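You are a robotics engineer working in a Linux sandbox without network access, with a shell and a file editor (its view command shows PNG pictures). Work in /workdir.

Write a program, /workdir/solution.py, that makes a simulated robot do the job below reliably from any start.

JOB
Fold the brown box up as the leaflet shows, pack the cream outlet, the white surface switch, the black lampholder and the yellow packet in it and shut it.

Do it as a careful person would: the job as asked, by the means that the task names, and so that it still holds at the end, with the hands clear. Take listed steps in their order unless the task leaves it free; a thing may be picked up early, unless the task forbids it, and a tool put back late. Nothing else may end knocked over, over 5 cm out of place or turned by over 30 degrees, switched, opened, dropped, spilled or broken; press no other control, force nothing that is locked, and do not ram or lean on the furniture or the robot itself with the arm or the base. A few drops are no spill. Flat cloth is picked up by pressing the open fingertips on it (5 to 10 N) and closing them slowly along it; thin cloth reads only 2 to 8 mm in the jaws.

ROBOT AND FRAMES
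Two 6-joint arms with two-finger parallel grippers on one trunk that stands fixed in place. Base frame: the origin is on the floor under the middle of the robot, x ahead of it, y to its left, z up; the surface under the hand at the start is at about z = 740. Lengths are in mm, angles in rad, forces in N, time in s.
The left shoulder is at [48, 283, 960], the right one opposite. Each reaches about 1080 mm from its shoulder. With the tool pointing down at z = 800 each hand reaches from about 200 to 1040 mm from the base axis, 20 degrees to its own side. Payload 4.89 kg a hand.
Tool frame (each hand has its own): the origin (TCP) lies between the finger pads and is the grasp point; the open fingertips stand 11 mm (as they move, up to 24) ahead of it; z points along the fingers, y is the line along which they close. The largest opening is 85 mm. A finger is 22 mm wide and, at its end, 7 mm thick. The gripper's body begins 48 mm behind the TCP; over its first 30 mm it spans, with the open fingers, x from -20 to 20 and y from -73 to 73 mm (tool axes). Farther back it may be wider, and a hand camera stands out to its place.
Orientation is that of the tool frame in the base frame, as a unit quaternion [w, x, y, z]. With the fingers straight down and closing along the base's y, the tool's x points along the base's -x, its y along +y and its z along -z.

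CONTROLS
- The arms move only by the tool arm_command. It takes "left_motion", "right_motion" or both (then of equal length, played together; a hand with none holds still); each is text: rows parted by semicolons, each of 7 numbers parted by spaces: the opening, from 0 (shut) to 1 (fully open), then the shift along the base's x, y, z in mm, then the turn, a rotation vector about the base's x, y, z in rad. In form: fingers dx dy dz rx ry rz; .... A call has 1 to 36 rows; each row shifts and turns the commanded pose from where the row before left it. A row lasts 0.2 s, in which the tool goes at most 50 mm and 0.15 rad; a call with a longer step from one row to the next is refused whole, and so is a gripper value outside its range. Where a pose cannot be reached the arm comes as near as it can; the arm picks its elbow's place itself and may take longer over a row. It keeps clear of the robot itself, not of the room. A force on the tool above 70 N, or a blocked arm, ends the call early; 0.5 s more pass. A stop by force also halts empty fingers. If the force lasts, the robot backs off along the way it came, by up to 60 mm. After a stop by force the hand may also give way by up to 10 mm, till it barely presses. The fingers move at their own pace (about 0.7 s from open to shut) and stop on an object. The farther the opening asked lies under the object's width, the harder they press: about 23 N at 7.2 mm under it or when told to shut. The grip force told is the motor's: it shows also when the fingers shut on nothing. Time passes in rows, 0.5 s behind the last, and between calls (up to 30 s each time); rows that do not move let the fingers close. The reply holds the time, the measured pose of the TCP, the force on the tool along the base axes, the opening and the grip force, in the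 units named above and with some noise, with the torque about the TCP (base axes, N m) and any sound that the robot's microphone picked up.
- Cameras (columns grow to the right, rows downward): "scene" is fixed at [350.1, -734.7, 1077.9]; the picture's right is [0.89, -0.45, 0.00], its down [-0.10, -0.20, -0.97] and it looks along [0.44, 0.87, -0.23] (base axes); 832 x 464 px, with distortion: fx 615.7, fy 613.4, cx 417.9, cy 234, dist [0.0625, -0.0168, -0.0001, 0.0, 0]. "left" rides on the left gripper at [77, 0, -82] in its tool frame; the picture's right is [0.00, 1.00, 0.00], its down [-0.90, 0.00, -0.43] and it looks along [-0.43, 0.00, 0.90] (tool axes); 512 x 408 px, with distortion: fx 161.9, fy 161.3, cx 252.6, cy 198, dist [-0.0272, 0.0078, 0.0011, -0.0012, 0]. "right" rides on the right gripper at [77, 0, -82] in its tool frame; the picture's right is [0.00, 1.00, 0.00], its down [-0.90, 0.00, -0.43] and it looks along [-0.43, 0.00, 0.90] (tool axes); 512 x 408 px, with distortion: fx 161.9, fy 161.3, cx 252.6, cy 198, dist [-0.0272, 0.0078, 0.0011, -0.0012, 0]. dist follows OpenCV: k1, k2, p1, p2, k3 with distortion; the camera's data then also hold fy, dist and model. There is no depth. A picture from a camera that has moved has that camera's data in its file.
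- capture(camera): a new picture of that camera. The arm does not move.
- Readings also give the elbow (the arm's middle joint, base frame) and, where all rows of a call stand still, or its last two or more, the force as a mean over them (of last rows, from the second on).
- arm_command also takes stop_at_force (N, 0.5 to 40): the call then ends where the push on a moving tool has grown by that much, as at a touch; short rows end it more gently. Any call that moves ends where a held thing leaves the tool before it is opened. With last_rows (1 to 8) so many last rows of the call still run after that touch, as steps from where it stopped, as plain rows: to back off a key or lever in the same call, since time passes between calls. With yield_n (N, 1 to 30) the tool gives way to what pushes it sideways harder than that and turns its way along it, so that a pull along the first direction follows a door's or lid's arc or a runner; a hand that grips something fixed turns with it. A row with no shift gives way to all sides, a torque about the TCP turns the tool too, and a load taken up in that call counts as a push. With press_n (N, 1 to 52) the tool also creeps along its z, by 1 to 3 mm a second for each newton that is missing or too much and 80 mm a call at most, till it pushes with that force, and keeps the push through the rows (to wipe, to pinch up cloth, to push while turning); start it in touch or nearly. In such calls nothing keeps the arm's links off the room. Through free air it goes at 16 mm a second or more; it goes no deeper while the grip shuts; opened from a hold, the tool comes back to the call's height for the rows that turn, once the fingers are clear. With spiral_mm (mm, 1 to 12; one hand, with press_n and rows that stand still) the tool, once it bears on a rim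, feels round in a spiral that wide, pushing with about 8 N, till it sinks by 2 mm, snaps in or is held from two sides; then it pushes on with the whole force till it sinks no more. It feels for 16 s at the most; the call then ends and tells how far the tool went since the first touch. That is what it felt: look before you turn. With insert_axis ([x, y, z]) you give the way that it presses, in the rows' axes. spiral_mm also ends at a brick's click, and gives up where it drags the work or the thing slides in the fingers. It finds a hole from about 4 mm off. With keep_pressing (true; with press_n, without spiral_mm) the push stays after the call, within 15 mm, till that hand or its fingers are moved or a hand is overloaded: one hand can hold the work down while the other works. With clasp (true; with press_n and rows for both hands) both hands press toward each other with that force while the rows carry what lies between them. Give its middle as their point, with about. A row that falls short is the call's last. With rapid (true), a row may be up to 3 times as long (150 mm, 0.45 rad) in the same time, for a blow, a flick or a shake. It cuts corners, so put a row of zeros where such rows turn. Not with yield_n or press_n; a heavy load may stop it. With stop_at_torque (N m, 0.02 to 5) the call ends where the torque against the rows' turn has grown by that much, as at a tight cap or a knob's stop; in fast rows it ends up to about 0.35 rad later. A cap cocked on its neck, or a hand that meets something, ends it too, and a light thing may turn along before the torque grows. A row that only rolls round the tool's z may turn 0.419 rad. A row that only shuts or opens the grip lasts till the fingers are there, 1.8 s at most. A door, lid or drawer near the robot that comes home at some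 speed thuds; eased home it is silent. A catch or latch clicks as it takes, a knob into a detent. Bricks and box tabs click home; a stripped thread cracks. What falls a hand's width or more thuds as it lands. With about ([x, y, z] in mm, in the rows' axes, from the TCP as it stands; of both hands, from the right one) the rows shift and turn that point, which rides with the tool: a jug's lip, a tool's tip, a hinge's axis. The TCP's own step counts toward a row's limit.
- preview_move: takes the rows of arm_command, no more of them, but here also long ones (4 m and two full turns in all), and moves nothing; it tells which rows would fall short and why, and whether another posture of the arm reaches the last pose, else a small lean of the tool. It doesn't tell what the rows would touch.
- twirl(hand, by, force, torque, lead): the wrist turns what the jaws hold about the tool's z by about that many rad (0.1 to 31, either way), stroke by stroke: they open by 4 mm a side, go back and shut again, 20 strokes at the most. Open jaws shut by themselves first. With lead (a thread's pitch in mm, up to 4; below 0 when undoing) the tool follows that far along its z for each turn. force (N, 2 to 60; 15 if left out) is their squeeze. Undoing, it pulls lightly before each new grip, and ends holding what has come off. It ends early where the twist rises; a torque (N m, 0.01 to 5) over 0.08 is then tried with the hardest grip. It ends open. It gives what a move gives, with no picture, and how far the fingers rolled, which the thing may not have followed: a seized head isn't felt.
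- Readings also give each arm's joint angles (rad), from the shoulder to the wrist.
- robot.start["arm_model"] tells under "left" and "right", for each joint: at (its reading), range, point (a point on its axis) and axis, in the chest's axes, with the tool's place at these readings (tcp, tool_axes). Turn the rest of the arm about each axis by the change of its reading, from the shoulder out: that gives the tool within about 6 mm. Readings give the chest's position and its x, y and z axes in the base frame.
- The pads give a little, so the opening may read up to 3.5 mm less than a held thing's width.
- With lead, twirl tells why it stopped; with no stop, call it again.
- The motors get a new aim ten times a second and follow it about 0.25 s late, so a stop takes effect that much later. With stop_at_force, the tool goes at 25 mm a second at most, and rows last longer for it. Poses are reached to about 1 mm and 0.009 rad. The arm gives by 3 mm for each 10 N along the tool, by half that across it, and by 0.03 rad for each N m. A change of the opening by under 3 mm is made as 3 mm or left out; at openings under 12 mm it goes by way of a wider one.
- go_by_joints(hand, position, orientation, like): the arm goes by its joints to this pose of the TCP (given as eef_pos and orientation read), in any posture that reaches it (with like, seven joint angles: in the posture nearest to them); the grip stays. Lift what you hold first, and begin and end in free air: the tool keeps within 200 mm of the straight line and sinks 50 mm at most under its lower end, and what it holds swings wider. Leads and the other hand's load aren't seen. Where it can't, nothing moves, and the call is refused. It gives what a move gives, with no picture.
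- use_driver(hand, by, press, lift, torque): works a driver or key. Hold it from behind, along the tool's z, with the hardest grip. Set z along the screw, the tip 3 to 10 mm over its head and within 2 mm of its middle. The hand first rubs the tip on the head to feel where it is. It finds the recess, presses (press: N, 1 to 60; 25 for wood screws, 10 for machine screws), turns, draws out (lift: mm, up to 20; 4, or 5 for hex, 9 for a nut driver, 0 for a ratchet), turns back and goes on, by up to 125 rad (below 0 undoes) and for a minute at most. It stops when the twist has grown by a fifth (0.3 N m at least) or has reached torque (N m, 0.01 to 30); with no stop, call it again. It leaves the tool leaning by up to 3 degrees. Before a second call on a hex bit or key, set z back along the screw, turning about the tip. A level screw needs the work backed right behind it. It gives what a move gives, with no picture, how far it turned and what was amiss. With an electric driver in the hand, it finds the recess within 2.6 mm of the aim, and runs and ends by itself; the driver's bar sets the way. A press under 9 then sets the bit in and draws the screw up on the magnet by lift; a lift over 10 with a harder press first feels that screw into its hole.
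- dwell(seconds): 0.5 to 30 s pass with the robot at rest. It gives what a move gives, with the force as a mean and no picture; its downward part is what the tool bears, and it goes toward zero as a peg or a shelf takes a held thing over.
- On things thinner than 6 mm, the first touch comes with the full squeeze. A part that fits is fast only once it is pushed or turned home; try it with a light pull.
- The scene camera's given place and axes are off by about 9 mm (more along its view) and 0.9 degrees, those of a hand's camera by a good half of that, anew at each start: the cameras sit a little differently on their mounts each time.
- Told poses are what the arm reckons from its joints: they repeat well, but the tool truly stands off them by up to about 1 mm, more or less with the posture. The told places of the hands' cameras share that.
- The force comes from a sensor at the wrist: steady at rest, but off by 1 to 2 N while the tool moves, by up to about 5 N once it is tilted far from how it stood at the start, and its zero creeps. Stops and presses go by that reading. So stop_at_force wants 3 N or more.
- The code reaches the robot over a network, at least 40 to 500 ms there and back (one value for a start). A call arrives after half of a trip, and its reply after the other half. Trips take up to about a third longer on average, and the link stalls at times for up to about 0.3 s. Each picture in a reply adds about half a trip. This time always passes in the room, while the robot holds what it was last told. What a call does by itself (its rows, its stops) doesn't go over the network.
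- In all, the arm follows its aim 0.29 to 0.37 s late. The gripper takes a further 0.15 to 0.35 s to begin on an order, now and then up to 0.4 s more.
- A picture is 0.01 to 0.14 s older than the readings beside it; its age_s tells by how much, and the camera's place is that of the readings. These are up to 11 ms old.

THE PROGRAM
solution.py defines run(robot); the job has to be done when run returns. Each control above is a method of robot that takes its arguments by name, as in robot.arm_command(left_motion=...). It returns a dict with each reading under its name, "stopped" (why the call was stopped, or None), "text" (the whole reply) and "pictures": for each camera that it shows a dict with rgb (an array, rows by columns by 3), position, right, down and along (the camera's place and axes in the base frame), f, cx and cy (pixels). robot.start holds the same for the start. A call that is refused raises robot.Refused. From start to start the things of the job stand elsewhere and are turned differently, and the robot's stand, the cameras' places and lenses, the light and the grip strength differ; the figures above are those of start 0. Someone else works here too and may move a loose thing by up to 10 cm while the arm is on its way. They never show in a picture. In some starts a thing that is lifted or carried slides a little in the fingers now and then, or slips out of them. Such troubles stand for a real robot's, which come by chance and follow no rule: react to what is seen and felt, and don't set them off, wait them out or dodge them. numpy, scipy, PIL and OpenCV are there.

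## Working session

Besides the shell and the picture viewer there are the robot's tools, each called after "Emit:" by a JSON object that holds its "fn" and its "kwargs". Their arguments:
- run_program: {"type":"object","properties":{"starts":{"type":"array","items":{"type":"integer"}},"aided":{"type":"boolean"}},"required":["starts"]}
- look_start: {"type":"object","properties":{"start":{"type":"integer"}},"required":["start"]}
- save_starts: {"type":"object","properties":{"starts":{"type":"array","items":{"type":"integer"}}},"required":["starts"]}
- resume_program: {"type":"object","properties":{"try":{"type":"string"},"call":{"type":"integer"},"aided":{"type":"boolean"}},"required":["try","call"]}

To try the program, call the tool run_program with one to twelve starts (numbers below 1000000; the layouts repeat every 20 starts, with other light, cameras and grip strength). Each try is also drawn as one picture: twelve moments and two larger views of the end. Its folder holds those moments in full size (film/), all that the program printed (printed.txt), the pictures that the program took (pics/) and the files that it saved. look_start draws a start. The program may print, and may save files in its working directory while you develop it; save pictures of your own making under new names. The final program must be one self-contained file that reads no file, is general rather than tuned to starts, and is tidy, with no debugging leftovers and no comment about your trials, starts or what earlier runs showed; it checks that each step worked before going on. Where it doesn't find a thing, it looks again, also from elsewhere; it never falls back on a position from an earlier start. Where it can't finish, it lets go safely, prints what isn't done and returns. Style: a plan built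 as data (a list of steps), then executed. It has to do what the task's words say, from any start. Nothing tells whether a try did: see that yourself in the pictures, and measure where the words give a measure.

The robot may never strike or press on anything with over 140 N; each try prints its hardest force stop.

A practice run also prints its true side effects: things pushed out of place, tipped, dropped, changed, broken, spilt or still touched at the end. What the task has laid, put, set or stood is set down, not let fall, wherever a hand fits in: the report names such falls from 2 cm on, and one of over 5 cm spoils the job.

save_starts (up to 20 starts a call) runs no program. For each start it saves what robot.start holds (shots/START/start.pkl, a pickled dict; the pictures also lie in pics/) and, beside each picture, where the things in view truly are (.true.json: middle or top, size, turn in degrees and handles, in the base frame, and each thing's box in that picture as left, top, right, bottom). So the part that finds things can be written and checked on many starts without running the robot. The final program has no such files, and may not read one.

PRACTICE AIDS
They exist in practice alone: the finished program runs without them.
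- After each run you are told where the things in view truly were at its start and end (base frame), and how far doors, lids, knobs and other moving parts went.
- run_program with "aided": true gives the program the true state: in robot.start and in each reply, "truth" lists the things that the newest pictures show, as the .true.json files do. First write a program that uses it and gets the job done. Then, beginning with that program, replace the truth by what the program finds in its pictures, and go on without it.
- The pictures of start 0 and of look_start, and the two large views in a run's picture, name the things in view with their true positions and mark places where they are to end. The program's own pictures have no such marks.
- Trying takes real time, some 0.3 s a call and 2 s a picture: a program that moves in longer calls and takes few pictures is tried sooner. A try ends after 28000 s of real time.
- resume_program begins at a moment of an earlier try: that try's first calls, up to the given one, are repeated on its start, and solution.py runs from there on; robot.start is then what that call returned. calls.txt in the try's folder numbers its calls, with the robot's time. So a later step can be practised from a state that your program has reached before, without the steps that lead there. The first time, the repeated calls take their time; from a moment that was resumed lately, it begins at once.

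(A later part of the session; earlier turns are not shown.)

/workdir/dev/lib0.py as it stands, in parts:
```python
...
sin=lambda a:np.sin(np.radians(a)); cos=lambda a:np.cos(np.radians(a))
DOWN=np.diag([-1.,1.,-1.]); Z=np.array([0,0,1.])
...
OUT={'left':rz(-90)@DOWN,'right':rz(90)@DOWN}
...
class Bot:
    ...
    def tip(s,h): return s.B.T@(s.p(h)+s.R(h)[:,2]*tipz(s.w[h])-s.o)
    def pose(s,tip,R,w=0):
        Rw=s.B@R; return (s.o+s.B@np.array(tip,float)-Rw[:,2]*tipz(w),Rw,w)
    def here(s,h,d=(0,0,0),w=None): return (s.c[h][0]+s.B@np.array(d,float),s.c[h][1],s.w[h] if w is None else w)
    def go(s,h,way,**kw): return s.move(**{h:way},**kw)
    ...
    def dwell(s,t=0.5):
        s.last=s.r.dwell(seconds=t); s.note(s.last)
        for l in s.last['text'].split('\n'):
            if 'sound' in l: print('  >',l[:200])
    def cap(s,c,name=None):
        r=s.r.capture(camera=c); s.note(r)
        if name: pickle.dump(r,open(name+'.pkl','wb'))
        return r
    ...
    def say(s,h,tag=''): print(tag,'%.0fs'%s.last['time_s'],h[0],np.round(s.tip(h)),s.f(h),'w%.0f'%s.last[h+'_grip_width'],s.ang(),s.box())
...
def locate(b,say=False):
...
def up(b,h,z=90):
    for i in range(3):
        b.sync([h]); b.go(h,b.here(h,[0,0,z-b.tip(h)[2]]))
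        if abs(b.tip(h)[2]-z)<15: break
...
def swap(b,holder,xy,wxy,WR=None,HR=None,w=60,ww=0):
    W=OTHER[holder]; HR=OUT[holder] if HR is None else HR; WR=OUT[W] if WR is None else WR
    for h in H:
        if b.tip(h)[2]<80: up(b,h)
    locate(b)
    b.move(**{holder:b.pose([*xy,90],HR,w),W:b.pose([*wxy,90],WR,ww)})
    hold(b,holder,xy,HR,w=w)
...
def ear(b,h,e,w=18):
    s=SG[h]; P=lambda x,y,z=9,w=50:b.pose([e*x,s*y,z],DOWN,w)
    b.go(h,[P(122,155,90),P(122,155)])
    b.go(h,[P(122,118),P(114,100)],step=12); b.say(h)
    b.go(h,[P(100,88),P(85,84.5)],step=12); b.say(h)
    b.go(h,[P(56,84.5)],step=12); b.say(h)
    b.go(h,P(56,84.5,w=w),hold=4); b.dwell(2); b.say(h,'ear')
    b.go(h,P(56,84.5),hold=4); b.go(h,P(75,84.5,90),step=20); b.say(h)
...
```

Emit:
{"fn": "resume_program", "kwargs": {"try": "014_start0", "call": 86, "aided": true}}

```text
start 0: the program ran to its end; ended at 222 s after 15 calls; force stops 0; side effects: set box is still touched; picture: runs/017_start0/film.png
truly, at the start (base frame, mm): brown box middle [719.0, 238.0, 741.0], turned -98.0 degrees; cream outlet middle [730.0, -35.0, 765.0], turned -90.0 degrees; brown box inside top [721.0, 238.0, 743.0], turned -98.0 degrees; white surface switch middle [730.0, -127.0, 763.0], turned -90.0 degrees; black lampholder middle [625.0, -35.0, 766.0], turned -90.0 degrees; yellow packet middle [625.0, -127.0, 761.0], turned -90.0 degrees; small black board middle [680.0, -80.0, 745.0], turned -90.0 degrees; brown box inner wall middle [559.0, 262.0, 741.0], turned to -0.0 degrees (shut 90.0, open 0.0); card box leaflet middle [946.0, -180.0, 873.0], turned -88.0 degrees; brown box wall top middle [586.0, 258.0, 741.0], turned to -0.0 degrees (shut 90.0, open 0.0);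 brown box front wall middle [614.0, 254.0, 741.0], turned to -0.0 degrees (shut 90.0, open 0.0); brown box right front ear middle [596.0, 139.0, 741.0], turned to -0.0 degrees (shut 90.0, open 0.0); brown box left front ear middle [630.0, 368.0, 741.0], turned to -0.0 degrees (shut 90.0, open 0.0); white face plate middle [790.0, -495.0, 757.0], turned -90.0 degrees; brown box right side middle [702.0, 123.0, 741.0], turned to 0.0 degrees (shut 90.0, open 0.0); brown box left side middle [736.0, 353.0, 741.0], turned to 0.0 degrees (shut 90.0, open 0.0)
truly, at the end (base frame, mm): brown box middle [578.0, 220.0, 741.0], turned -91.0 degrees; cream outlet middle [730.0, -35.0, 765.0], turned -90.0 degrees; brown box inside top [580.0, 220.0, 743.0], turned -91.0 degrees; white surface switch middle [730.0, -127.0, 763.0], turned -90.0 degrees; black lampholder middle [625.0, -35.0, 766.0], turned -90.0 degrees; yellow packet middle [625.0, -127.0, 761.0], turned -90.0 degrees; brown box right back ear middle [655.0, 147.0, 772.0], turned to 89.2 degrees (shut 90.0, open 0.0); brown box inner wall middle [433.0, 223.0, 784.0], turned to 1.3 degrees (shut 90.0, open 0.0); brown box back wall middle [685.0, 218.0, 741.0], turned to 0.0 degrees (shut 90.0, open 0.0); brown box right side middle [576.0, 122.0, 765.0], turned to 74.9 degrees (shut 90.0, open 0.0); brown box wall top middle [449.0, 223.0, 762.0], turned to 32.6 degrees (shut 90.0, open 0.0); brown box front wall middle [474.0, 222.0, 750.0], turned to 20.6 degrees (shut 90.0, open 0.0); brown box right front ear middle [498.0, 152.0, 773.0], turned to 88.5 degrees (shut 90.0, open 0.0); brown box left side middle [580.0, 318.0, 765.0], turned to 75.2 degrees (shut 90.0, open 0.0); brown box left front ear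 middle [501.0, 291.0, 773.0], turned to 89.4 degrees (shut 90.0, open 0.0); brown box lid middle [785.0, 215.0, 742.0], turned to -0.0 degrees (shut 90.0, open 0.0)
truly, parts that move: brown box inner wall turns from 90 (shut) to 0 (open) degrees: -0 at the start, -0.3 to 14.5 on the way, 1.3 at the end; brown box wall top turns from 90 (shut) to 0 (open) degrees: -0 at the start, -0.7 to 64.8 on the way, 32.6 at the end; brown box front wall turns from 90 (shut) to 0 (open) degrees: -0 at the start, -0 to 48.6 on the way, 20.6 at the end; brown box right front ear turns from 90 (shut) to 0 (open) degrees: -0 at the start, -0 to 88.5 on the way, 88.5 at the end; brown box left front ear turns from 90 (shut) to 0 (open) degrees: -0 at the start, -0 to 89.4 on the way, 89.4 at the end; brown box right side turns from 90 (shut) to 0 (open) degrees: 0 at the start, 0 to 74.9 on the way, 74.9 at the end; brown box left side turns from 90 (shut) to 0 (open) degrees: 0 at the start, 0 to 75.2 on the way, 75.2 at the end; brown box right back ear turns from 90 (shut) to 0 (open) degrees: 89.2 at the start, 89.2 to 89.2 on the way, 89.2 at the end
box [575.6 219.2] -1.1
stage1 206s l [-179.    1.   49.] [-5.1 -0.2  0.5] w0 F=18 T=13 I=12 Ls=75 Rs=75 Lf=89 Rf=88 Rb=89 [ 1. -0.  1.] y0 t0
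rest 208s l [-194.    0.   -1.] [-0.3 -0.1  0.1] w0 F=2 Ls=75 Rs=75 Lf=89 Rf=88 Rb=89 [1. 1. 1.] y0 t0
stage2 214s l [-155.    1.   66.] [-4.  -0.7  1.3] w0 F=22 T=36 I=14 Ls=75 Rs=75 Lf=89 Rf=88 Rb=89 [2. 1. 1.] y0 t0
 215s l [-128.    1.   73.] [-2.5  0.3  1.2] w0 F=27 T=59 I=13 Ls=75 Rs=75 Lf=89 Rf=88 Rb=89 [2. 1. 1.] y0 t0
 217s l [-107.    1.   80.] [-2.2 -1.5  1.9] w0 F=42 T=63 I=12 Ls=75 Rs=75 Lf=89 Rf=88 Rb=89 [2. 1. 1.] y0 t0
 218s l [-96.   1.  81.] [-1.9 -0.1  1.4] w0 F=49 T=65 I=12 Ls=75 Rs=75 Lf=89 Rf=88 Rb=89 [2. 1. 1.] y0 t0
 219s l [-190.    1.   60.] [ 0.  -0.2  0.3] w0 F=21 T=33 Ls=75 Rs=75 Lf=89 Rf=88 Rb=89 [2. 1. 1.] y0 t0
 222s l [-199.    1.   61.] [ 0.1 -0.1  0. ] w40 F=21 T=33 Ls=75 Rs=75 Lf=89 Rf=88 Rb=89 [2. 1. 1.] y0 t0
```

```bash
cd /workdir && cat >> dev/lib0.py <<'EOF'
def lift1(b,h,hinge,out,L,R,half=11,d=4,a2=65):
    hinge=np.array([*hinge,0.]); out=np.array([*out,0.])
    b.go(h,[b.pose(hinge+out*(L+half+10)+Z*30,R),b.pose(hinge+out*(L+half+10)+Z*8,R)])
    b.go(h,b.pose(hinge+out*(L+half+10)-Z*0.5,R),step=2,stop_at_force=4); z=b.tip(h)[2]
    b.go(h,b.pose(hinge+out*(L+half-8)+Z*z,R),step=1,stop_at_force=4)
    e=(b.tip(h)-hinge)@out
    P=lambda a,d:b.pose(hinge+out*(e-L+(L-d)*cos(a))+Z*(z+(L-d)*sin(a)),R)
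    b.go(h,[P(0,d),P(0,d)]+[P(a,d) for a in np.linspace(0,30,6)[1:]],step=5); b.say(h,'stage1')
    b.go(h,[P(a,d) for a in np.linspace(30,a2,6)[1:]],step=8); b.say(h,'stage2')
    return e-L
EOF
cat > dev/e2.py <<'EOF'
def run(robot):
    b=Bot(robot); locate(b); b.cap('scene'); locate(b,True); h='left'; R=DOWN
    b.go('right',b.here('right'),hold=3,press_n=35,keep_pressing=True)
    L=102.6; hx=-81.7; half=11
    lift1(b,h,(hx,0),(-1,0),L,R,d=3.5,a2=60)
    for x,z in ((-120,80),(-108,60),(-100,42),(-94,40)):
        b.go(h,b.pose([x,0,z],R),step=8); b.say(h)
    b.dwell(8)
    b.cap('scene')
    b.go(h,b.pose([-190,0,60],R)); b.say(h)
    b.go(h,b.pose([-200,0,60],ry(-30)@OUT[h],38)); b.say(h)
    b.cap('scene'); locate(b); print('MARK')
    O=lambda x,z,t,w:b.pose([x+w/2*cos(t),0,z+w/2*sin(t)],ry(-t)@OUT[h],w)
    for p in [(-160,58,30,38),(-130,62,30,38),(-110,58,30,38),(-98,50,30,38),(-88,38,30,38),(-84,28,25,38),(-84,22,10,38),(-84,20,0,38),(-84,20,0,30),(-84,20,0,22),(-84,20,0,15),(-84,20,0,11)]:
        b.go(h,O(*p),step=8,turn=0.07,hold=2); b.say(h,str(p))
    b.cap('scene'); b.cap('right'); b.cap('left')
EOF
cat dev/lib0.py dev/e2.py > solution.py
```

```text
(no output)
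```

Emit:
{"fn": "resume_program", "kwargs": {"try": "014_start0", "call": 86, "aided": true}}

```text
start 0: the program ran to its end; ended at 247 s after 31 calls; force stops 0; side effects: set box is still touched; picture: runs/018_start0/film.png
truly, at the start (base frame, mm): brown box middle [719.0, 238.0, 741.0], turned -98.0 degrees; cream outlet middle [730.0, -35.0, 765.0], turned -90.0 degrees; brown box inside top [721.0, 238.0, 743.0], turned -98.0 degrees; white surface switch middle [730.0, -127.0, 763.0], turned -90.0 degrees; black lampholder middle [625.0, -35.0, 766.0], turned -90.0 degrees; yellow packet middle [625.0, -127.0, 761.0], turned -90.0 degrees; small black board middle [680.0, -80.0, 745.0], turned -90.0 degrees; brown box inner wall middle [559.0, 262.0, 741.0], turned to -0.0 degrees (shut 90.0, open 0.0); card box leaflet middle [946.0, -180.0, 873.0], turned -88.0 degrees; brown box wall top middle [586.0, 258.0, 741.0], turned to -0.0 degrees (shut 90.0, open 0.0); brown box front wall middle [614.0, 254.0, 741.0], turned to -0.0 degrees (shut 90.0, open 0.0); brown box right front ear middle [596.0, 139.0, 741.0], turned to -0.0 degrees (shut 90.0, open 0.0); brown box left front ear middle [630.0, 368.0, 741.0], turned to -0.0 degrees (shut 90.0, open 0.0); white face plate middle [790.0, -495.0, 757.0], turned -90.0 degrees; brown box right side middle [702.0, 123.0, 741.0], turned to 0.0 degrees (shut 90.0, open 0.0); brown box left side middle [736.0, 353.0, 741.0], turned to 0.0 degrees (shut 90.0, open 0.0)
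truly, at the end (base frame, mm): brown box middle [577.0, 220.0, 741.0], turned -91.0 degrees; cream outlet middle [730.0, -35.0, 765.0], turned -90.0 degrees; brown box inside top [579.0, 220.0, 743.0], turned -91.0 degrees; white surface switch middle [730.0, -127.0, 763.0], turned -90.0 degrees; black lampholder middle [625.0, -35.0, 766.0], turned -90.0 degrees; yellow packet middle [625.0, -127.0, 761.0], turned -90.0 degrees; brown box front wall middle [471.0, 222.0, 742.0], turned to 0.3 degrees (shut 90.0, open 0.0); brown box right back ear middle [654.0, 147.0, 772.0], turned to 89.2 degrees (shut 90.0, open 0.0); brown box right front ear middle [497.0, 152.0, 773.0], turned to 88.5 degrees (shut 90.0, open 0.0); brown box wall top middle [443.0, 222.0, 742.0], turned to -1.3 degrees (shut 90.0, open 0.0); brown box left front ear middle [500.0, 291.0, 773.0], turned to 89.4 degrees (shut 90.0, open 0.0); brown box back wall middle [683.0, 218.0, 741.0], turned to 0.0 degrees (shut 90.0, open 0.0); brown box right side middle [575.0, 122.0, 765.0], turned to 74.9 degrees (shut 90.0, open 0.0); brown box inner wall middle [416.0, 223.0, 741.0], turned to -0.9 degrees (shut 90.0, open 0.0); brown box left back ear middle [657.0, 289.0, 772.0], turned to 88.5 degrees (shut 90.0, open 0.0); brown box left side middle [579.0, 318.0, 765.0], turned to 75.2 degrees (shut 90.0, open 0.0)
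truly, parts that move: brown box inner wall turns from 90 (shut) to 0 (open) degrees: -0 at the start, -0.9 to -0 on the way, -0.9 at the end; brown box wall top turns from 90 (shut) to 0 (open) degrees: -0 at the start, -1.3 to -0 on the way, -1.3 at the end; brown box front wall turns from 90 (shut) to 0 (open) degrees: -0 at the start, -0 to 0.3 on the way, 0.3 at the end; brown box right front ear turns from 90 (shut) to 0 (open) degrees: -0 at the start, -0 to 88.5 on the way, 88.5 at the end; brown box left front ear turns from 90 (shut) to 0 (open) degrees: -0 at the start, -0 to 89.4 on the way, 89.4 at the end; brown box right side turns from 90 (shut) to 0 (open) degrees: 0 at the start, 0 to 74.9 on the way, 74.9 at the end; brown box left side turns from 90 (shut) to 0 (open) degrees: 0 at the start, 0 to 75.2 on the way, 75.2 at the end; brown box right back ear turns from 90 (shut) to 0 (open) degrees: 89.2 at the start, 89.2 to 89.2 on the way, 89.2 at the end
box [575.6 219.2] -1.1
stage1 205s l [-178.   -0.   49.] [ 0.2 -0.4 -0.1] w0 Ls=75 Rs=75 Lf=89 Rf=88 Rb=89 [ 1. -0.  1.] y0 t0
stage2 209s l [-141.    0.   85.] [-0.2 -0.1 -0.1] w0 Ls=75 Rs=75 Lf=89 Rf=88 Rb=89 [ 1. -0.  1.] y0 t0
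 210s l [-119.    0.   80.] [-0.3 -0.3  0.2] w0 Ls=75 Rs=75 Lf=89 Rf=88 Rb=89 [ 1. -0.  1.] y0 t0
 211s l [-107.   -0.   59.] [ 0.2 -0.4  0.6] w0 Ls=75 Rs=75 Lf=89 Rf=88 Rb=89 [ 1. -0.  1.] y0 t0
 213s l [-100.    0.   42.] [ 0.4 -0.3  0.3] w0 Ls=75 Rs=75 Lf=89 Rf=88 Rb=89 [ 1. -0.  1.] y0 t0
 214s l [-94.   0.  40.] [-0.   0.2  0.6] w0 Ls=75 Rs=75 Lf=89 Rf=88 Rb=89 [ 1. -0.  1.] y0 t0
 224s l [-191.   -0.   60.] [ 0.1 -0.3  0. ] w0 Ls=75 Rs=75 Lf=89 Rf=88 Rb=89 [1. 1. 1.] y0 t0
  > left hand out of reach, approached as far as the arm can: row 12 (row 12: the arm would meet the robot's body; short by 1.0 mm and 0.07 rad)
 227s l [-200.    0.   60.] [-0.   0.3  0.3] w38 Ls=75 Rs=75 Lf=89 Rf=88 Rb=89 [1. 1. 1.] y0 t0
MARK
(-160, 58, 30, 38) 230s l [-143.    0.   67.] [-0.6  0.2  0.5] w38 Ls=75 Rs=75 Lf=89 Rf=88 Rb=89 [0. 0. 1.] y0 t0
(-130, 62, 30, 38) 232s l [-114.    1.   71.] [-0.6  0.5  0.1] w38 Ls=75 Rs=75 Lf=89 Rf=88 Rb=89 [0. 0. 1.] y0 t0
(-110, 58, 30, 38) 233s l [-93.   1.  67.] [-0.4  0.5  0.7] w38 Ls=75 Rs=75 Lf=89 Rf=88 Rb=89 [0. 0. 1.] y0 t0
(-98, 50, 30, 38) 235s l [-81.   1.  59.] [-0.5  0.1  0.6] w38 Ls=75 Rs=75 Lf=89 Rf=88 Rb=89 [0. 0. 1.] y0 t0
(-88, 38, 30, 38) 236s l [-72.   0.  48.] [-0.8  0.4  0.4] w38 Ls=75 Rs=75 Lf=89 Rf=88 Rb=89 [0. 0. 1.] y0 t0
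(-84, 28, 25, 38) 238s l [-66.  -0.  36.] [-0.5  0.5  0.9] w38 Ls=75 Rs=75 Lf=89 Rf=88 Rb=89 [0. 0. 1.] y0 t0
(-84, 22, 10, 38) 240s l [-65.   0.  25.] [-0.1 -0.   0.4] w38 Ls=75 Rs=75 Lf=89 Rf=88 Rb=89 [0. 0. 1.] y0 t0
(-84, 20, 0, 38) 242s l [-65.   1.  22.] [-8.4 -0.4  4.3] w38 Ls=75 Rs=75 Lf=89 Rf=88 Rb=89 [0. 0. 1.] y0 t0
(-84, 20, 0, 30) 243s l [-69.   1.  20.] [-2.5 -0.4  2.1] w30 Ls=75 Rs=75 Lf=89 Rf=88 Rb=89 [0. 0. 1.] y0 t0
(-84, 20, 0, 22) 244s l [-73.   1.  20.] [ 0.7 -0.3  0.2] w22 Ls=75 Rs=75 Lf=89 Rf=88 Rb=89 [0. 0. 1.] y0 t0
(-84, 20, 0, 15) 246s l [-76.   1.  20.] [0.7 0.  0.1] w15 Ls=75 Rs=75 Lf=89 Rf=88 Rb=89 [0. 0. 1.] y0 t0
(-84, 20, 0, 11) 247s l [-79.   1.  20.] [ 0.4 -0.1  0.2] w11 Ls=75 Rs=75 Lf=89 Rf=88 Rb=89 [0. 0. 1.] y0 t0
```

```bash
cd /workdir && grep -h "^lift z" runs/01[0-4]*/printed.txt | head; sed -i 's/(L+half+10)-Z\*0.5,R)/(L+half+10)-Z*5,R)/' dev/lib0.py && sed -i 's/b.go(h,b.pose(\[-200,0,60\],ry(-30)@OUT\[h\],38))/b.go(h,b.pose([-160,0,70],ry(-25)@OUT[h],38))/; s/b.go(h,b.pose(\[-190,0,60\],R))/b.go(h,b.pose([-175,0,70],R))/' dev/e2.py && cat dev/lib0.py dev/e2.py > solution.py
```

```text
lift z0.0 e0.7 [ -0.4 -11.2   5. ]
lift z0.0 e1.1 [-1.9 10.2  3.8]
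```

Emit:
{"fn": "resume_program", "kwargs": {"try": "014_start0", "call": 86, "aided": true}}

```text
start 0: the program ran to its end; ended at 248 s after 31 calls; force stops 0; side effects: set box is still touched; set box front is still touched; set box roll is still touched; set box inner is still touched; picture: runs/019_start0/film.png
truly, at the start (base frame, mm): brown box middle [719.0, 238.0, 741.0], turned -98.0 degrees; cream outlet middle [730.0, -35.0, 765.0], turned -90.0 degrees; brown box inside top [721.0, 238.0, 743.0], turned -98.0 degrees; white surface switch middle [730.0, -127.0, 763.0], turned -90.0 degrees; black lampholder middle [625.0, -35.0, 766.0], turned -90.0 degrees; yellow packet middle [625.0, -127.0, 761.0], turned -90.0 degrees; small black board middle [680.0, -80.0, 745.0], turned -90.0 degrees; brown box inner wall middle [559.0, 262.0, 741.0], turned to -0.0 degrees (shut 90.0, open 0.0); card box leaflet middle [946.0, -180.0, 873.0], turned -88.0 degrees; brown box wall top middle [586.0, 258.0, 741.0], turned to -0.0 degrees (shut 90.0, open 0.0); brown box front wall middle [614.0, 254.0, 741.0], turned to -0.0 degrees (shut 90.0, open 0.0); brown box right front ear middle [596.0, 139.0, 741.0], turned to -0.0 degrees (shut 90.0, open 0.0); brown box left front ear middle [630.0, 368.0, 741.0], turned to -0.0 degrees (shut 90.0, open 0.0); white face plate middle [790.0, -495.0, 757.0], turned -90.0 degrees; brown box right side middle [702.0, 123.0, 741.0], turned to 0.0 degrees (shut 90.0, open 0.0); brown box left side middle [736.0, 353.0, 741.0], turned to 0.0 degrees (shut 90.0, open 0.0)
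truly, at the end (base frame, mm): brown box middle [578.0, 220.0, 741.0], turned -91.0 degrees; cream outlet middle [730.0, -35.0, 765.0], turned -90.0 degrees; brown box inside top [579.0, 220.0, 743.0], turned -91.0 degrees; white surface switch middle [730.0, -127.0, 763.0], turned -90.0 degrees; black lampholder middle [625.0, -35.0, 766.0], turned -90.0 degrees; yellow packet middle [625.0, -127.0, 761.0], turned -90.0 degrees; brown box wall top middle [507.0, 221.0, 793.0], turned to 1.3 degrees (shut 90.0, open 0.0); brown box front wall middle [501.0, 221.0, 766.0], turned to 102.2 degrees (shut 90.0, open 0.0); brown box inner wall middle [501.0, 221.0, 819.0], turned to -31.6 degrees (shut 90.0, open 0.0); brown box right back ear middle [655.0, 137.0, 777.0], turned to 89.2 degrees (shut 90.0, open 0.0); brown box back wall middle [684.0, 218.0, 741.0], turned to 0.0 degrees (shut 90.0, open 0.0); brown box right front ear middle [512.0, 138.0, 776.0], turned to 118.6 degrees (shut 90.0, open 0.0); brown box left front ear middle [515.0, 304.0, 776.0], turned to 118.7 degrees (shut 90.0, open 0.0); brown box right side middle [576.0, 115.0, 762.0], turned to 57.4 degrees (shut 90.0, open 0.0); brown box left back ear middle [658.0, 300.0, 777.0], turned to 88.5 degrees (shut 90.0, open 0.0); brown box left side middle [580.0, 325.0, 762.0], turned to 57.4 degrees (shut 90.0, open 0.0)
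truly, parts that move: brown box inner wall turns from 90 (shut) to 0 (open) degrees: -0 at the start, -75 to 11.8 on the way, -31.6 at the end; brown box wall top turns from 90 (shut) to 0 (open) degrees: -0 at the start, -4.9 to 13 on the way, 1.3 at the end; brown box front wall turns from 90 (shut) to 0 (open) degrees: -0 at the start, -0 to 124.6 on the way, 102.2 at the end; brown box right front ear turns from 90 (shut) to 0 (open) degrees: -0 at the start, -0 to 157.7 on the way, 118.6 at the end; brown box left front ear turns from 90 (shut) to 0 (open) degrees: -0 at the start, -0 to 157.5 on the way, 118.7 at the end; brown box right side turns from 90 (shut) to 0 (open) degrees: 0 at the start, 0 to 74.9 on the way, 57.4 at the end; brown box left side turns from 90 (shut) to 0 (open) degrees: 0 at the start, 0 to 75.2 on the way, 57.4 at the end; brown box right back ear turns from 90 (shut) to 0 (open) degrees: 89.2 at the start, 89.2 to 89.2 on the way, 89.2 at the end
box [575.6 219.2] -1.1
stage1 206s l [-180.    0.   44.] [-5.1 -0.2  0.4] w0 F=17 T=13 I=12 Ls=75 Rs=75 Lf=89 Rf=88 Rb=89 [ 1. -0.  1.] y0 t0
stage2 208s l [-142.   -0.   80.] [-2.2 -1.   0.5] w0 F=51 T=10 I=10 Ls=75 Rs=75 Lf=89 Rf=88 Rb=89 [ 1. -0.  1.] y0 t0
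 210s l [-120.    0.   80.] [-1.9 -0.6  1. ] w0 F=65 T=10 I=9 Ls=75 Rs=75 Lf=89 Rf=88 Rb=89 [ 1. -0.  1.] y0 t0
 211s l [-108.    0.   64.] [-4.6  0.8 10.4] w0 F=73 T=9 I=7 Ls=75 Rs=75 Lf=89 Rf=88 Rb=89 [ 1. -0.  1.] y0 t0
 212s l [-94.   0.  65.] [-3.9  3.5 58.9] w0 F=89 I=-2 Ls=75 Rs=75 Lf=89 Rf=89 Rb=89 [ 1. -0.  1.] y0 t0
 213s l [-96.   0.  52.] [-20.8   3.   35.6] w0 F=112 T=9 I=-66 Ls=62 Rs=62 Lf=158 Rf=158 Rb=89 [ 1. -0.  1.] y0 t0
 224s l [-173.   -1.   70.] [ 0.2 -0.3  0.1] w0 F=72 I=-42 Ls=63 Rs=63 Lf=94 Rf=94 Rb=89 [1. 1. 1.] y0 t0
 228s l [-160.    1.   69.] [-0.1  0.5  0.3] w38 F=72 I=-42 Ls=63 Rs=63 Lf=94 Rf=94 Rb=89 [1. 1. 1.] y0 t0
MARK
(-160, 58, 30, 38) 230s l [-144.    1.   66.] [-0.7  0.5  0.4] w38 F=71 I=-43 Ls=63 Rs=63 Lf=94 Rf=94 Rb=89 [-0.  0.  1.] y0 t0
(-130, 62, 30, 38) 232s l [-113.   -0.   71.] [-0.8  0.5  0.2] w38 F=72 I=-40 Ls=63 Rs=63 Lf=94 Rf=94 Rb=89 [-0.  0.  1.] y0 t0
(-110, 58, 30, 38) 233s l [-94.   0.  68.] [-0.4  0.6  0.1] w38 F=80 I=-38 Ls=63 Rs=63 Lf=94 Rf=94 Rb=89 [-0.  0.  1.] y0 t0
(-98, 50, 30, 38) 235s l [-81.  -0.  59.] [-0.6  0.6  0.7] w38 F=83 I=-37 Ls=63 Rs=63 Lf=94 Rf=94 Rb=89 [-0.  0.  1.] y0 t0
(-88, 38, 30, 38) 236s l [-71.   0.  48.] [-1.9  1.5  2.1] w38 F=87 I=-39 Ls=63 Rs=63 Lf=94 Rf=94 Rb=89 [-0.  0.  1.] y0 t0
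(-84, 28, 25, 38) 238s l [-67.   0.  37.] [-0.5  0.4  0.6] w38 F=91 I=-38 Ls=63 Rs=63 Lf=94 Rf=94 Rb=89 [-0.  0.  1.] y0 t0
(-84, 22, 10, 38) 240s l [-65.   0.  28.] [-2.6  1.8  6.6] w38 F=106 I=-47 Ls=63 Rs=63 Lf=137 Rf=137 Rb=89 [1. 0. 1.] y0 t0
(-84, 20, 0, 38) 242s l [-65.   0.  26.] [-9.3  0.1 15.3] w38 F=111 T=3 I=-48 Ls=61 Rs=61 Lf=153 Rf=153 Rb=89 [1. 0. 1.] y0 t0
(-84, 20, 0, 30) 243s l [-69.   1.  24.] [-2.8  1.2  8.5] w32 F=112 I=-50 Ls=58 Rs=58 Lf=152 Rf=152 Rb=89 [1. 0. 1.] y0 t0
(-84, 20, 0, 22) 244s l [-71.   0.  23.] [0.3 1.6 9.1] w25 F=112 I=-48 Ls=57 Rs=57 Lf=147 Rf=147 Rb=89 [1. 0. 1.] y0 t0
(-84, 20, 0, 15) 246s l [-73.   0.  26.] [ 2.   2.  14.5] w20 F=106 I=-38 Ls=57 Rs=57 Lf=129 Rf=129 Rb=89 [1. 0. 1.] y0 t0
(-84, 20, 0, 11) 248s l [-75.   0.  28.] [ 2.8  1.9 18. ] w16 F=102 I=-32 Ls=57 Rs=57 Lf=119 Rf=119 Rb=89 [1. 0. 1.] y0 t0
```

```bash
cd /workdir
cat > dev/e2.py <<'EOF'
def run(robot):
    b=Bot(robot); locate(b); b.cap('scene'); locate(b,True); h='left'; R=DOWN
    b.go('right',b.here('right'),hold=3,press_n=35,keep_pressing=True)
    L=102.6; hx=-81.7; half=11
    lift1(b,h,(hx,0),(-1,0),L,R,d=3.5,a2=60)
    for x,z in ((-120,88),(-96,94),(-85,94),(-75,92),(-65,87),(-55,78),(-49,68),(-47,58),(-47,48),(-48,38)):
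        b.go(h,b.pose([x,0,z],R),step=5); b.say(h)
    b.cap('scene'); b.cap('right')
    b.go(h,b.pose([-80,0,110],R),step=10); b.say(h)
    b.cap('scene'); b.cap('right')
EOF
cat dev/lib0.py dev/e2.py > solution.py
```

```text
(no output)
```

Emit:
{"fn": "resume_program", "kwargs": {"try": "014_start0", "call": 86, "aided": true}}

```text
start 0: the program ran to its end; ended at 226 s after 22 calls; force stops 0; side effects: set box is still touched; picture: runs/020_start0/film.png
truly, at the start (base frame, mm): brown box middle [719.0, 238.0, 741.0], turned -98.0 degrees; cream outlet middle [730.0, -35.0, 765.0], turned -90.0 degrees; brown box inside top [721.0, 238.0, 743.0], turned -98.0 degrees; white surface switch middle [730.0, -127.0, 763.0], turned -90.0 degrees; black lampholder middle [625.0, -35.0, 766.0], turned -90.0 degrees; yellow packet middle [625.0, -127.0, 761.0], turned -90.0 degrees; small black board middle [680.0, -80.0, 745.0], turned -90.0 degrees; brown box inner wall middle [559.0, 262.0, 741.0], turned to -0.0 degrees (shut 90.0, open 0.0); card box leaflet middle [946.0, -180.0, 873.0], turned -88.0 degrees; brown box wall top middle [586.0, 258.0, 741.0], turned to -0.0 degrees (shut 90.0, open 0.0); brown box front wall middle [614.0, 254.0, 741.0], turned to -0.0 degrees (shut 90.0, open 0.0); brown box right front ear middle [596.0, 139.0, 741.0], turned to -0.0 degrees (shut 90.0, open 0.0); brown box left front ear middle [630.0, 368.0, 741.0], turned to -0.0 degrees (shut 90.0, open 0.0); white face plate middle [790.0, -495.0, 757.0], turned -90.0 degrees; brown box right side middle [702.0, 123.0, 741.0], turned to 0.0 degrees (shut 90.0, open 0.0); brown box left side middle [736.0, 353.0, 741.0], turned to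 0.0 degrees (shut 90.0, open 0.0)
truly, at the end (base frame, mm): brown box middle [577.0, 220.0, 741.0], turned -91.0 degrees; cream outlet middle [730.0, -35.0, 765.0], turned -90.0 degrees; brown box inside top [579.0, 220.0, 743.0], turned -91.0 degrees; white surface switch middle [730.0, -127.0, 763.0], turned -90.0 degrees; black lampholder middle [625.0, -35.0, 766.0], turned -90.0 degrees; yellow packet middle [625.0, -127.0, 761.0], turned -90.0 degrees; brown box right back ear middle [654.0, 148.0, 771.0], turned to 89.2 degrees (shut 90.0, open 0.0); brown box back wall middle [683.0, 218.0, 741.0], turned to 0.0 degrees (shut 90.0, open 0.0); brown box inner wall middle [466.0, 222.0, 813.0], turned to 7.4 degrees (shut 90.0, open 0.0); brown box right side middle [575.0, 123.0, 766.0], turned to 77.1 degrees (shut 90.0, open 0.0); brown box wall top middle [467.0, 222.0, 785.0], turned to 25.9 degrees (shut 90.0, open 0.0); brown box front wall middle [481.0, 222.0, 762.0], turned to 55.0 degrees (shut 90.0, open 0.0); brown box right front ear middle [497.0, 153.0, 772.0], turned to 88.6 degrees (shut 90.0, open 0.0); brown box left front ear middle [500.0, 290.0, 772.0], turned to 89.4 degrees (shut 90.0, open 0.0); brown box left side middle [579.0, 317.0, 766.0], turned to 77.1 degrees (shut 90.0, open 0.0); brown box lid middle [784.0, 215.0, 742.0], turned to -0.0 degrees (shut 90.0, open 0.0)
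truly, parts that move: brown box inner wall turns from 90 (shut) to 0 (open) degrees: -0 at the start, -0.3 to 22.2 on the way, 7.4 at the end; brown box wall top turns from 90 (shut) to 0 (open) degrees: -0 at the start, -0.5 to 53.1 on the way, 25.9 at the end; brown box front wall turns from 90 (shut) to 0 (open) degrees: -0 at the start, -0 to 97.5 on the way, 55 at the end; brown box right front ear turns from 90 (shut) to 0 (open) degrees: -0 at the start, -0 to 126.9 on the way, 88.6 at the end; brown box left front ear turns from 90 (shut) to 0 (open) degrees: -0 at the start, -0 to 126.8 on the way, 89.4 at the end; brown box right side turns from 90 (shut) to 0 (open) degrees: 0 at the start, 0 to 77.1 on the way, 77.1 at the end; brown box left side turns from 90 (shut) to 0 (open) degrees: 0 at the start, 0 to 77.1 on the way, 77.1 at the end; brown box right back ear turns from 90 (shut) to 0 (open) degrees: 89.2 at the start, 89.2 to 89.2 on the way, 89.2 at the end
box [575.6 219.2] -1.1
stage1 206s l [-180.    1.   44.] [-6.6 -0.2  1.7] w0 F=17 T=13 I=12 Ls=75 Rs=75 Lf=89 Rf=88 Rb=89 [ 1. -0.  1.] y0 t0
stage2 209s l [-143.    1.   81.] [-2.3 -0.   0.7] w0 F=50 T=11 I=10 Ls=75 Rs=75 Lf=89 Rf=88 Rb=89 [ 1. -0.  1.] y0 t0
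 211s l [-120.    0.   88.] [-1.7 -0.9 -0.2] w0 F=66 T=9 I=8 Ls=75 Rs=75 Lf=89 Rf=88 Rb=89 [ 1. -0.  1.] y0 t0
 212s l [-96.   1.  94.] [-1.3 -0.  -0.5] w0 F=82 T=7 I=6 Ls=75 Rs=75 Lf=89 Rf=88 Rb=89 [1. 1. 1.] y0 t0
 214s l [-85.   0.  94.] [-0.9 -0.2  1.4] w0 F=89 T=7 I=6 Ls=75 Rs=75 Lf=89 Rf=89 Rb=89 [1. 1. 1.] y0 t0
 215s l [-75.   0.  93.] [-1.9 -1.4  1.6] w0 F=94 T=8 I=7 Ls=75 Rs=75 Lf=106 Rf=105 Rb=89 [1. 1. 1.] y0 t0
 216s l [-65.   0.  88.] [-1.9 -0.5  2.9] w0 F=96 T=14 I=12 Ls=74 Rs=74 Lf=116 Rf=116 Rb=89 [1. 1. 1.] y0 t0
 218s l [-55.   0.  80.] [-1.6 -0.7  4.5] w0 F=97 T=28 I=13 Ls=73 Rs=74 Lf=123 Rf=125 Rb=89 [1. 1. 1.] y0 t0
 219s l [-50.  -0.  72.] [-0.6 -0.5  4.4] w0 F=98 T=42 I=13 Ls=72 Rs=74 Lf=122 Rf=125 Rb=89 [1. 1. 1.] y0 t0
  > left hand out of reach, approached as far as the arm can: row 2 (row 2: the arm would meet the other arm; short by 3.0 mm and 0.0 rad)
 220s l [-50.  -0.  71.] [-0.3  0.2  4.9] w0 F=97 T=43 I=13 Ls=72 Rs=74 Lf=119 Rf=124 Rb=89 [1. 1. 1.] y0 t0
 222s l [-48.  -0.  64.] [ 1.1 -0.8 10.9] w0 F=97 T=53 I=14 Ls=75 Rs=75 Lf=124 Rf=124 Rb=89 [1. 1. 1.] y0 t0
 223s l [-47.  -0.  60.] [ 2.8  0.4 24.7] w0 F=97 T=52 I=22 Ls=76 Rs=77 Lf=127 Rf=127 Rb=89 [1. 1. 1.] y0 t0
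 225s l [-83.  -0. 121.] [ 0.1  0.  -0.3] w0 F=55 T=26 I=7 Ls=77 Rs=77 Lf=89 Rf=89 Rb=89 [1. 1. 1.] y0 t0
```

```bash
cd /workdir
cat >> dev/lib0.py <<'EOF'
def nudge(b,h):
    s=SG[h]
    b.go(h,[b.pose([0,s*125,90],OUT[h]),b.pose([0,s*125,35],OUT[h])]); b.go(h,b.pose([0,s*101,35],OUT[h]),step=8,hold=2); b.say(h,'nudge')
    b.go(h,b.pose([0,s*125,35],OUT[h]),step=8); b.say(h); up(b,h)
EOF
cat > dev/e1.py <<'EOF'
def run(robot):
    b=Bot(robot); locate(b); b.cap('left'); locate(b)
    ear(b,'left',-1); ear(b,'left',1); nudge(b,'left')
    swap(b,'left',(0,55),(-115,-150),DOWN,ww=50)
    ear(b,'right',-1); ear(b,'right',1); nudge(b,'right')
    swap(b,'right',(45,-30),(-200,30),HR=rz(135)@DOWN,w=30)
    b.cap('left'); b.cap('scene'); b.say('left')
EOF
cat dev/lib0.py dev/e1.py > solution.py
```

```text
(no output)
```

Emit:
{"fn": "resume_program", "kwargs": {"try": "013_start0", "call": 39, "aided": true}}

```text
start 0: the program ran to its end; ended at 205 s after 55 calls; force stops 0; side effects: set box is still touched; picture: runs/021_start0/film.png
truly, at the start (base frame, mm): brown box middle [719.0, 238.0, 741.0], turned -98.0 degrees; cream outlet middle [730.0, -35.0, 765.0], turned -90.0 degrees; brown box inside top [721.0, 238.0, 743.0], turned -98.0 degrees; white surface switch middle [730.0, -127.0, 763.0], turned -90.0 degrees; black lampholder middle [625.0, -35.0, 766.0], turned -90.0 degrees; yellow packet middle [625.0, -127.0, 761.0], turned -90.0 degrees; small black board middle [680.0, -80.0, 745.0], turned -90.0 degrees; brown box inner wall middle [559.0, 262.0, 741.0], turned to -0.0 degrees (shut 90.0, open 0.0); card box leaflet middle [946.0, -180.0, 873.0], turned -88.0 degrees; brown box wall top middle [586.0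, 258.0, 741.0], turned to -0.0 degrees (shut 90.0, open 0.0); brown box front wall middle [614.0, 254.0, 741.0], turned to -0.0 degrees (shut 90.0, open 0.0); brown box right front ear middle [596.0, 139.0, 741.0], turned to -0.0 degrees (shut 90.0, open 0.0); brown box left front ear middle [630.0, 368.0, 741.0], turned to -0.0 degrees (shut 90.0, open 0.0); white face plate middle [790.0, -495.0, 757.0], turned -90.0 degrees; brown box right side middle [702.0, 123.0, 741.0], turned to 0.0 degrees (shut 90.0, open 0.0); brown box left side middle [736.0, 353.0, 741.0], turned to 0.0 degrees (shut 90.0, open 0.0)
truly, at the end (base frame, mm): brown box middle [576.0, 219.0, 741.0], turned -91.0 degrees; cream outlet middle [730.0, -35.0, 765.0], turned -90.0 degrees; brown box inside top [578.0, 219.0, 743.0], turned -91.0 degrees; white surface switch middle [730.0, -127.0, 763.0], turned -90.0 degrees; black lampholder middle [625.0, -35.0, 766.0], turned -90.0 degrees; yellow packet middle [625.0, -127.0, 761.0], turned -90.0 degrees; brown box right back ear middle [653.0, 149.0, 770.0], turned to 88.5 degrees (shut 90.0, open 0.0); brown box back wall middle [682.0, 217.0, 741.0], turned to 0.0 degrees (shut 90.0, open 0.0); brown box right side middle [574.0, 124.0, 766.0], turned to 81.2 degrees (shut 90.0, open 0.0); brown box left back ear middle [656.0, 285.0, 770.0], turned to 88.1 degrees (shut 90.0, open 0.0); brown box inner wall middle [414.0, 222.0, 741.0], turned to -0.0 degrees (shut 90.0, open 0.0); brown box right front ear middle [496.0, 154.0, 770.0], turned to 89.8 degrees (shut 90.0, open 0.0); brown box left side middle [578.0, 314.0, 766.0], turned to 82.0 degrees (shut 90.0, open 0.0); brown box wall top middle [442.0, 222.0, 741.0], turned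 to -0.0 degrees (shut 90.0, open 0.0); brown box front wall middle [470.0, 221.0, 741.0], turned to -0.0 degrees (shut 90.0, open 0.0); brown box left front ear middle [499.0, 287.0, 770.0], turned to 89.3 degrees (shut 90.0, open 0.0)
truly, parts that move: brown box inner wall turns from 90 (shut) to 0 (open) degrees: -0 at the start, -0 to -0 on the way, -0 at the end; brown box wall top turns from 90 (shut) to 0 (open) degrees: -0 at the start, -0 to -0 on the way, -0 at the end; brown box front wall turns from 90 (shut) to 0 (open) degrees: -0 at the start, -0 to -0 on the way, -0 at the end; brown box right front ear turns from 90 (shut) to 0 (open) degrees: -0 at the start, -1.1 to 158 on the way, 89.8 at the end; brown box left front ear turns from 90 (shut) to 0 (open) degrees: -0 at the start, -0.9 to 157.5 on the way, 89.3 at the end; brown box right side turns from 90 (shut) to 0 (open) degrees: 0 at the start, 0 to 92.1 on the way, 81.2 at the end; brown box left side turns from 90 (shut) to 0 (open) degrees: 0 at the start, 0 to 92.1 on the way, 82 at the end; brown box right back ear turns from 90 (shut) to 0 (open) degrees: -1.1 at the start, -1.1 to 155.4 on the way, 88.5 at the end
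 110s l [-114.  100.    9.] [-0.2  1.2 -0.4] w50 Ls=92 Rs=81 Lf=48 [0. 1. 1.] y0 t0
 111s l [-85.  85.  10.] [-1.3  0.2  0.5] w50 Ls=90 Rs=81 Lf=100 [0. 1. 1.] y0 t0
 113s l [-56.  85.  10.] [-0.5 -0.   0.5] w50 Ls=82 Rs=81 Lf=136 [0. 1. 1.] y0 t0
ear 117s l [-56.  86.   9.] [ 1.   3.1 -0.3] w17 Ls=90 Rs=81 Lf=158 [0. 1. 1.] y0 t0
 120s l [-74.  85.  90.] [ 0.2  0.2 -0.5] w50 Ls=75 Rs=81 Lf=89 [0. 1. 1.] y0 t0
 124s l [114. 100.  10.] [0.9 0.5 0.9] w50 Ls=92 Rs=81 Lf=89 Lb=49 [0. 1. 1.] y0 t0
 126s l [86. 85.  9.] [1.5 0.4 0.3] w50 Ls=89 Rs=81 Lf=89 Lb=99 [0. 1. 1.] y0 t0
 127s l [57. 85.  9.] [ 0.7 -0.1  0.2] w50 Ls=83 Rs=81 Lf=89 Lb=135 [0. 1. 1.] y0 t0
ear 132s l [57. 86.  9.] [0.7 2.3 0.8] w19 Ls=89 Rs=81 Lf=89 Lb=155 [0. 1. 1.] y0 t0
 135s l [75. 85. 90.] [-0.2  0.4 -0.3] w50 Ls=75 Rs=81 Lf=89 Lb=88 [0. 1. 1.] y0 t0
nudge 141s l [  0. 105.  36.] [-0.7 10.2  1.9] w0 Ls=92 Rs=81 Lf=89 Lb=88 [0. 1. 1.] y0 t0
 142s l [  0. 126.  36.] [ 0.3 -0.1  0.3] w0 Ls=82 Rs=81 Lf=89 Lb=88 [0. 1. 1.] y0 t0
 160s r [-114. -101.    9.] [-0.4 -1.4  0.3] w50 Ls=82 Rs=92 Lf=89 Rf=47 Lb=88 [-0. -0.  1.] y0 t0
 161s r [-85. -85.   9.] [-1.1 -0.2  0.5] w50 Ls=82 Rs=90 Lf=89 Rf=99 Lb=88 [-0. -0.  1.] y0 t0
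 163s r [-56. -85.   9.] [-0.9  0.8 -0.1] w50 Ls=82 Rs=82 Lf=89 Rf=136 Lb=88 [-0. -0.  1.] y0 t0
ear 167s r [-56. -85.   9.] [ 1.  -1.8  0.7] w17 Ls=82 Rs=89 Lf=89 Rf=158 Lb=88 [-0. -0.  1.] y0 t0
 171s r [-74. -84.  89.] [-0.2  0.1 -0.2] w50 Ls=82 Rs=75 Lf=89 Rf=90 Lb=88 [-0. -0.  1.] y0 t0
 175s r [ 114. -100.    9.] [ 0.1 -1.5  0.2] w50 Ls=82 Rs=92 Lf=89 Rf=90 Lb=88 Rb=48 [ 1. -0.  1.] y0 t0
 177s r [ 86. -85.   8.] [ 1.5 -0.3 -0.2] w50 Ls=82 Rs=92 Lf=89 Rf=90 Lb=88 Rb=100 [ 1. -0.  1.] y0 t0
 178s r [ 57. -84.   8.] [ 0.7 -0.1  0.3] w50 Ls=82 Rs=82 Lf=89 Rf=90 Lb=88 Rb=136 [ 1. -0.  1.] y0 t0
ear 183s r [ 57. -85.   8.] [ 0.  -1.2 -0.3] w18 Ls=82 Rs=89 Lf=89 Rf=90 Lb=88 Rb=155 [ 1. -0.  1.] y0 t0
 186s r [ 76. -85.  90.] [-0.3 -0.  -0.5] w50 Ls=82 Rs=75 Lf=89 Rf=90 Lb=88 Rb=88 [ 1. -0.  1.] y0 t0
nudge 191s r [   1. -103.   35.] [-0.4 -6.2  0. ] w0 Ls=82 Rs=92 Lf=89 Rf=90 Lb=88 Rb=88 [ 1. -0.  1.] y0 t0
 193s r [   0. -125.   35.] [-0.   0.3  0.2] w0 Ls=82 Rs=81 Lf=89 Rf=90 Lb=88 Rb=88 [ 1. -0.  1.] y0 t0
 204s l [-200.   29.   90.] [-0.1 -0.6 -0.1] w0 Ls=82 Rs=81 Lf=89 Rf=90 Lb=88 Rb=88 [ 0. -0.  1.] y0 t0
```

```bash
cd /workdir && tail -2 runs/021_start0/calls.txt; cat > dev/e2.py <<'EOF'
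def run(robot):
    b=Bot(robot); locate(b); b.cap('scene'); locate(b,True); h='left'; w=42; y=30
    b.go('right',b.here('right'),hold=3,press_n=35,keep_pressing=True)
    R=lambda t:ry(-t)@OUT[h]
    Q=lambda x,z,t=0:b.pose([x-(w/2+7)*cos(t),y,z-(w/2+7)*sin(t)],R(t),w)
    O=lambda x,z,t,w=w:b.pose([x+w/2*cos(t),y,z+w/2*sin(t)],R(t),w)
    b.go(h,[Q(-195,60),Q(-195,8)]); b.go(h,Q(-195,-5),step=2,stop_at_force=4); z0=b.tip(h)[2]
    b.go(h,Q(-175,z0),step=1,stop_at_force=4); e=b.tip(h)[0]+w/2+7+184.3; print('e',e)
    def E(F,T,I,d=2):
        A=np.cumsum([F,T,I]); Ls=np.array([49.3,6.5,46.8-d]); return -81.7+e-Ls@cos(A),z0+Ls@sin(A)
    b.go(h,[Q(*E(*a)) for a in [(0,0,0,3.5),(0,0,0,3.5),(4,2,2,3.5),(9,5,5,3),(13,9,9),(17,13,12)]],step=5); b.say(h)
    for a in [(22,35,13),(28,60,13)]:
        b.go(h,Q(*E(*a)),step=5); b.say(h,str(a))
    for p in [(-145,52,20),(-125,48,30),(-100,44,30),(-88,40,30),(-84,32,30),(-84,24,25),(-84,20,12),(-84,20,0),(-84,20,0,32),(-84,20,0,22),(-84,20,0,15),(-84,20,0,10)]:
        b.go(h,O(*p),step=8,turn=0.07,hold=2); b.say(h,str(p))
    b.cap('scene'); b.cap('right'); b.cap('left')
    b.go(h,O(-90,20,0,22),hold=3); up(b,h); b.say(h); b.cap('scene'); b.cap('right'); b.cap('left')
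EOF
cat dev/lib0.py dev/e2.py > solution.py
```

```text
93 204.6 s capture
94 204.7 s capture
```

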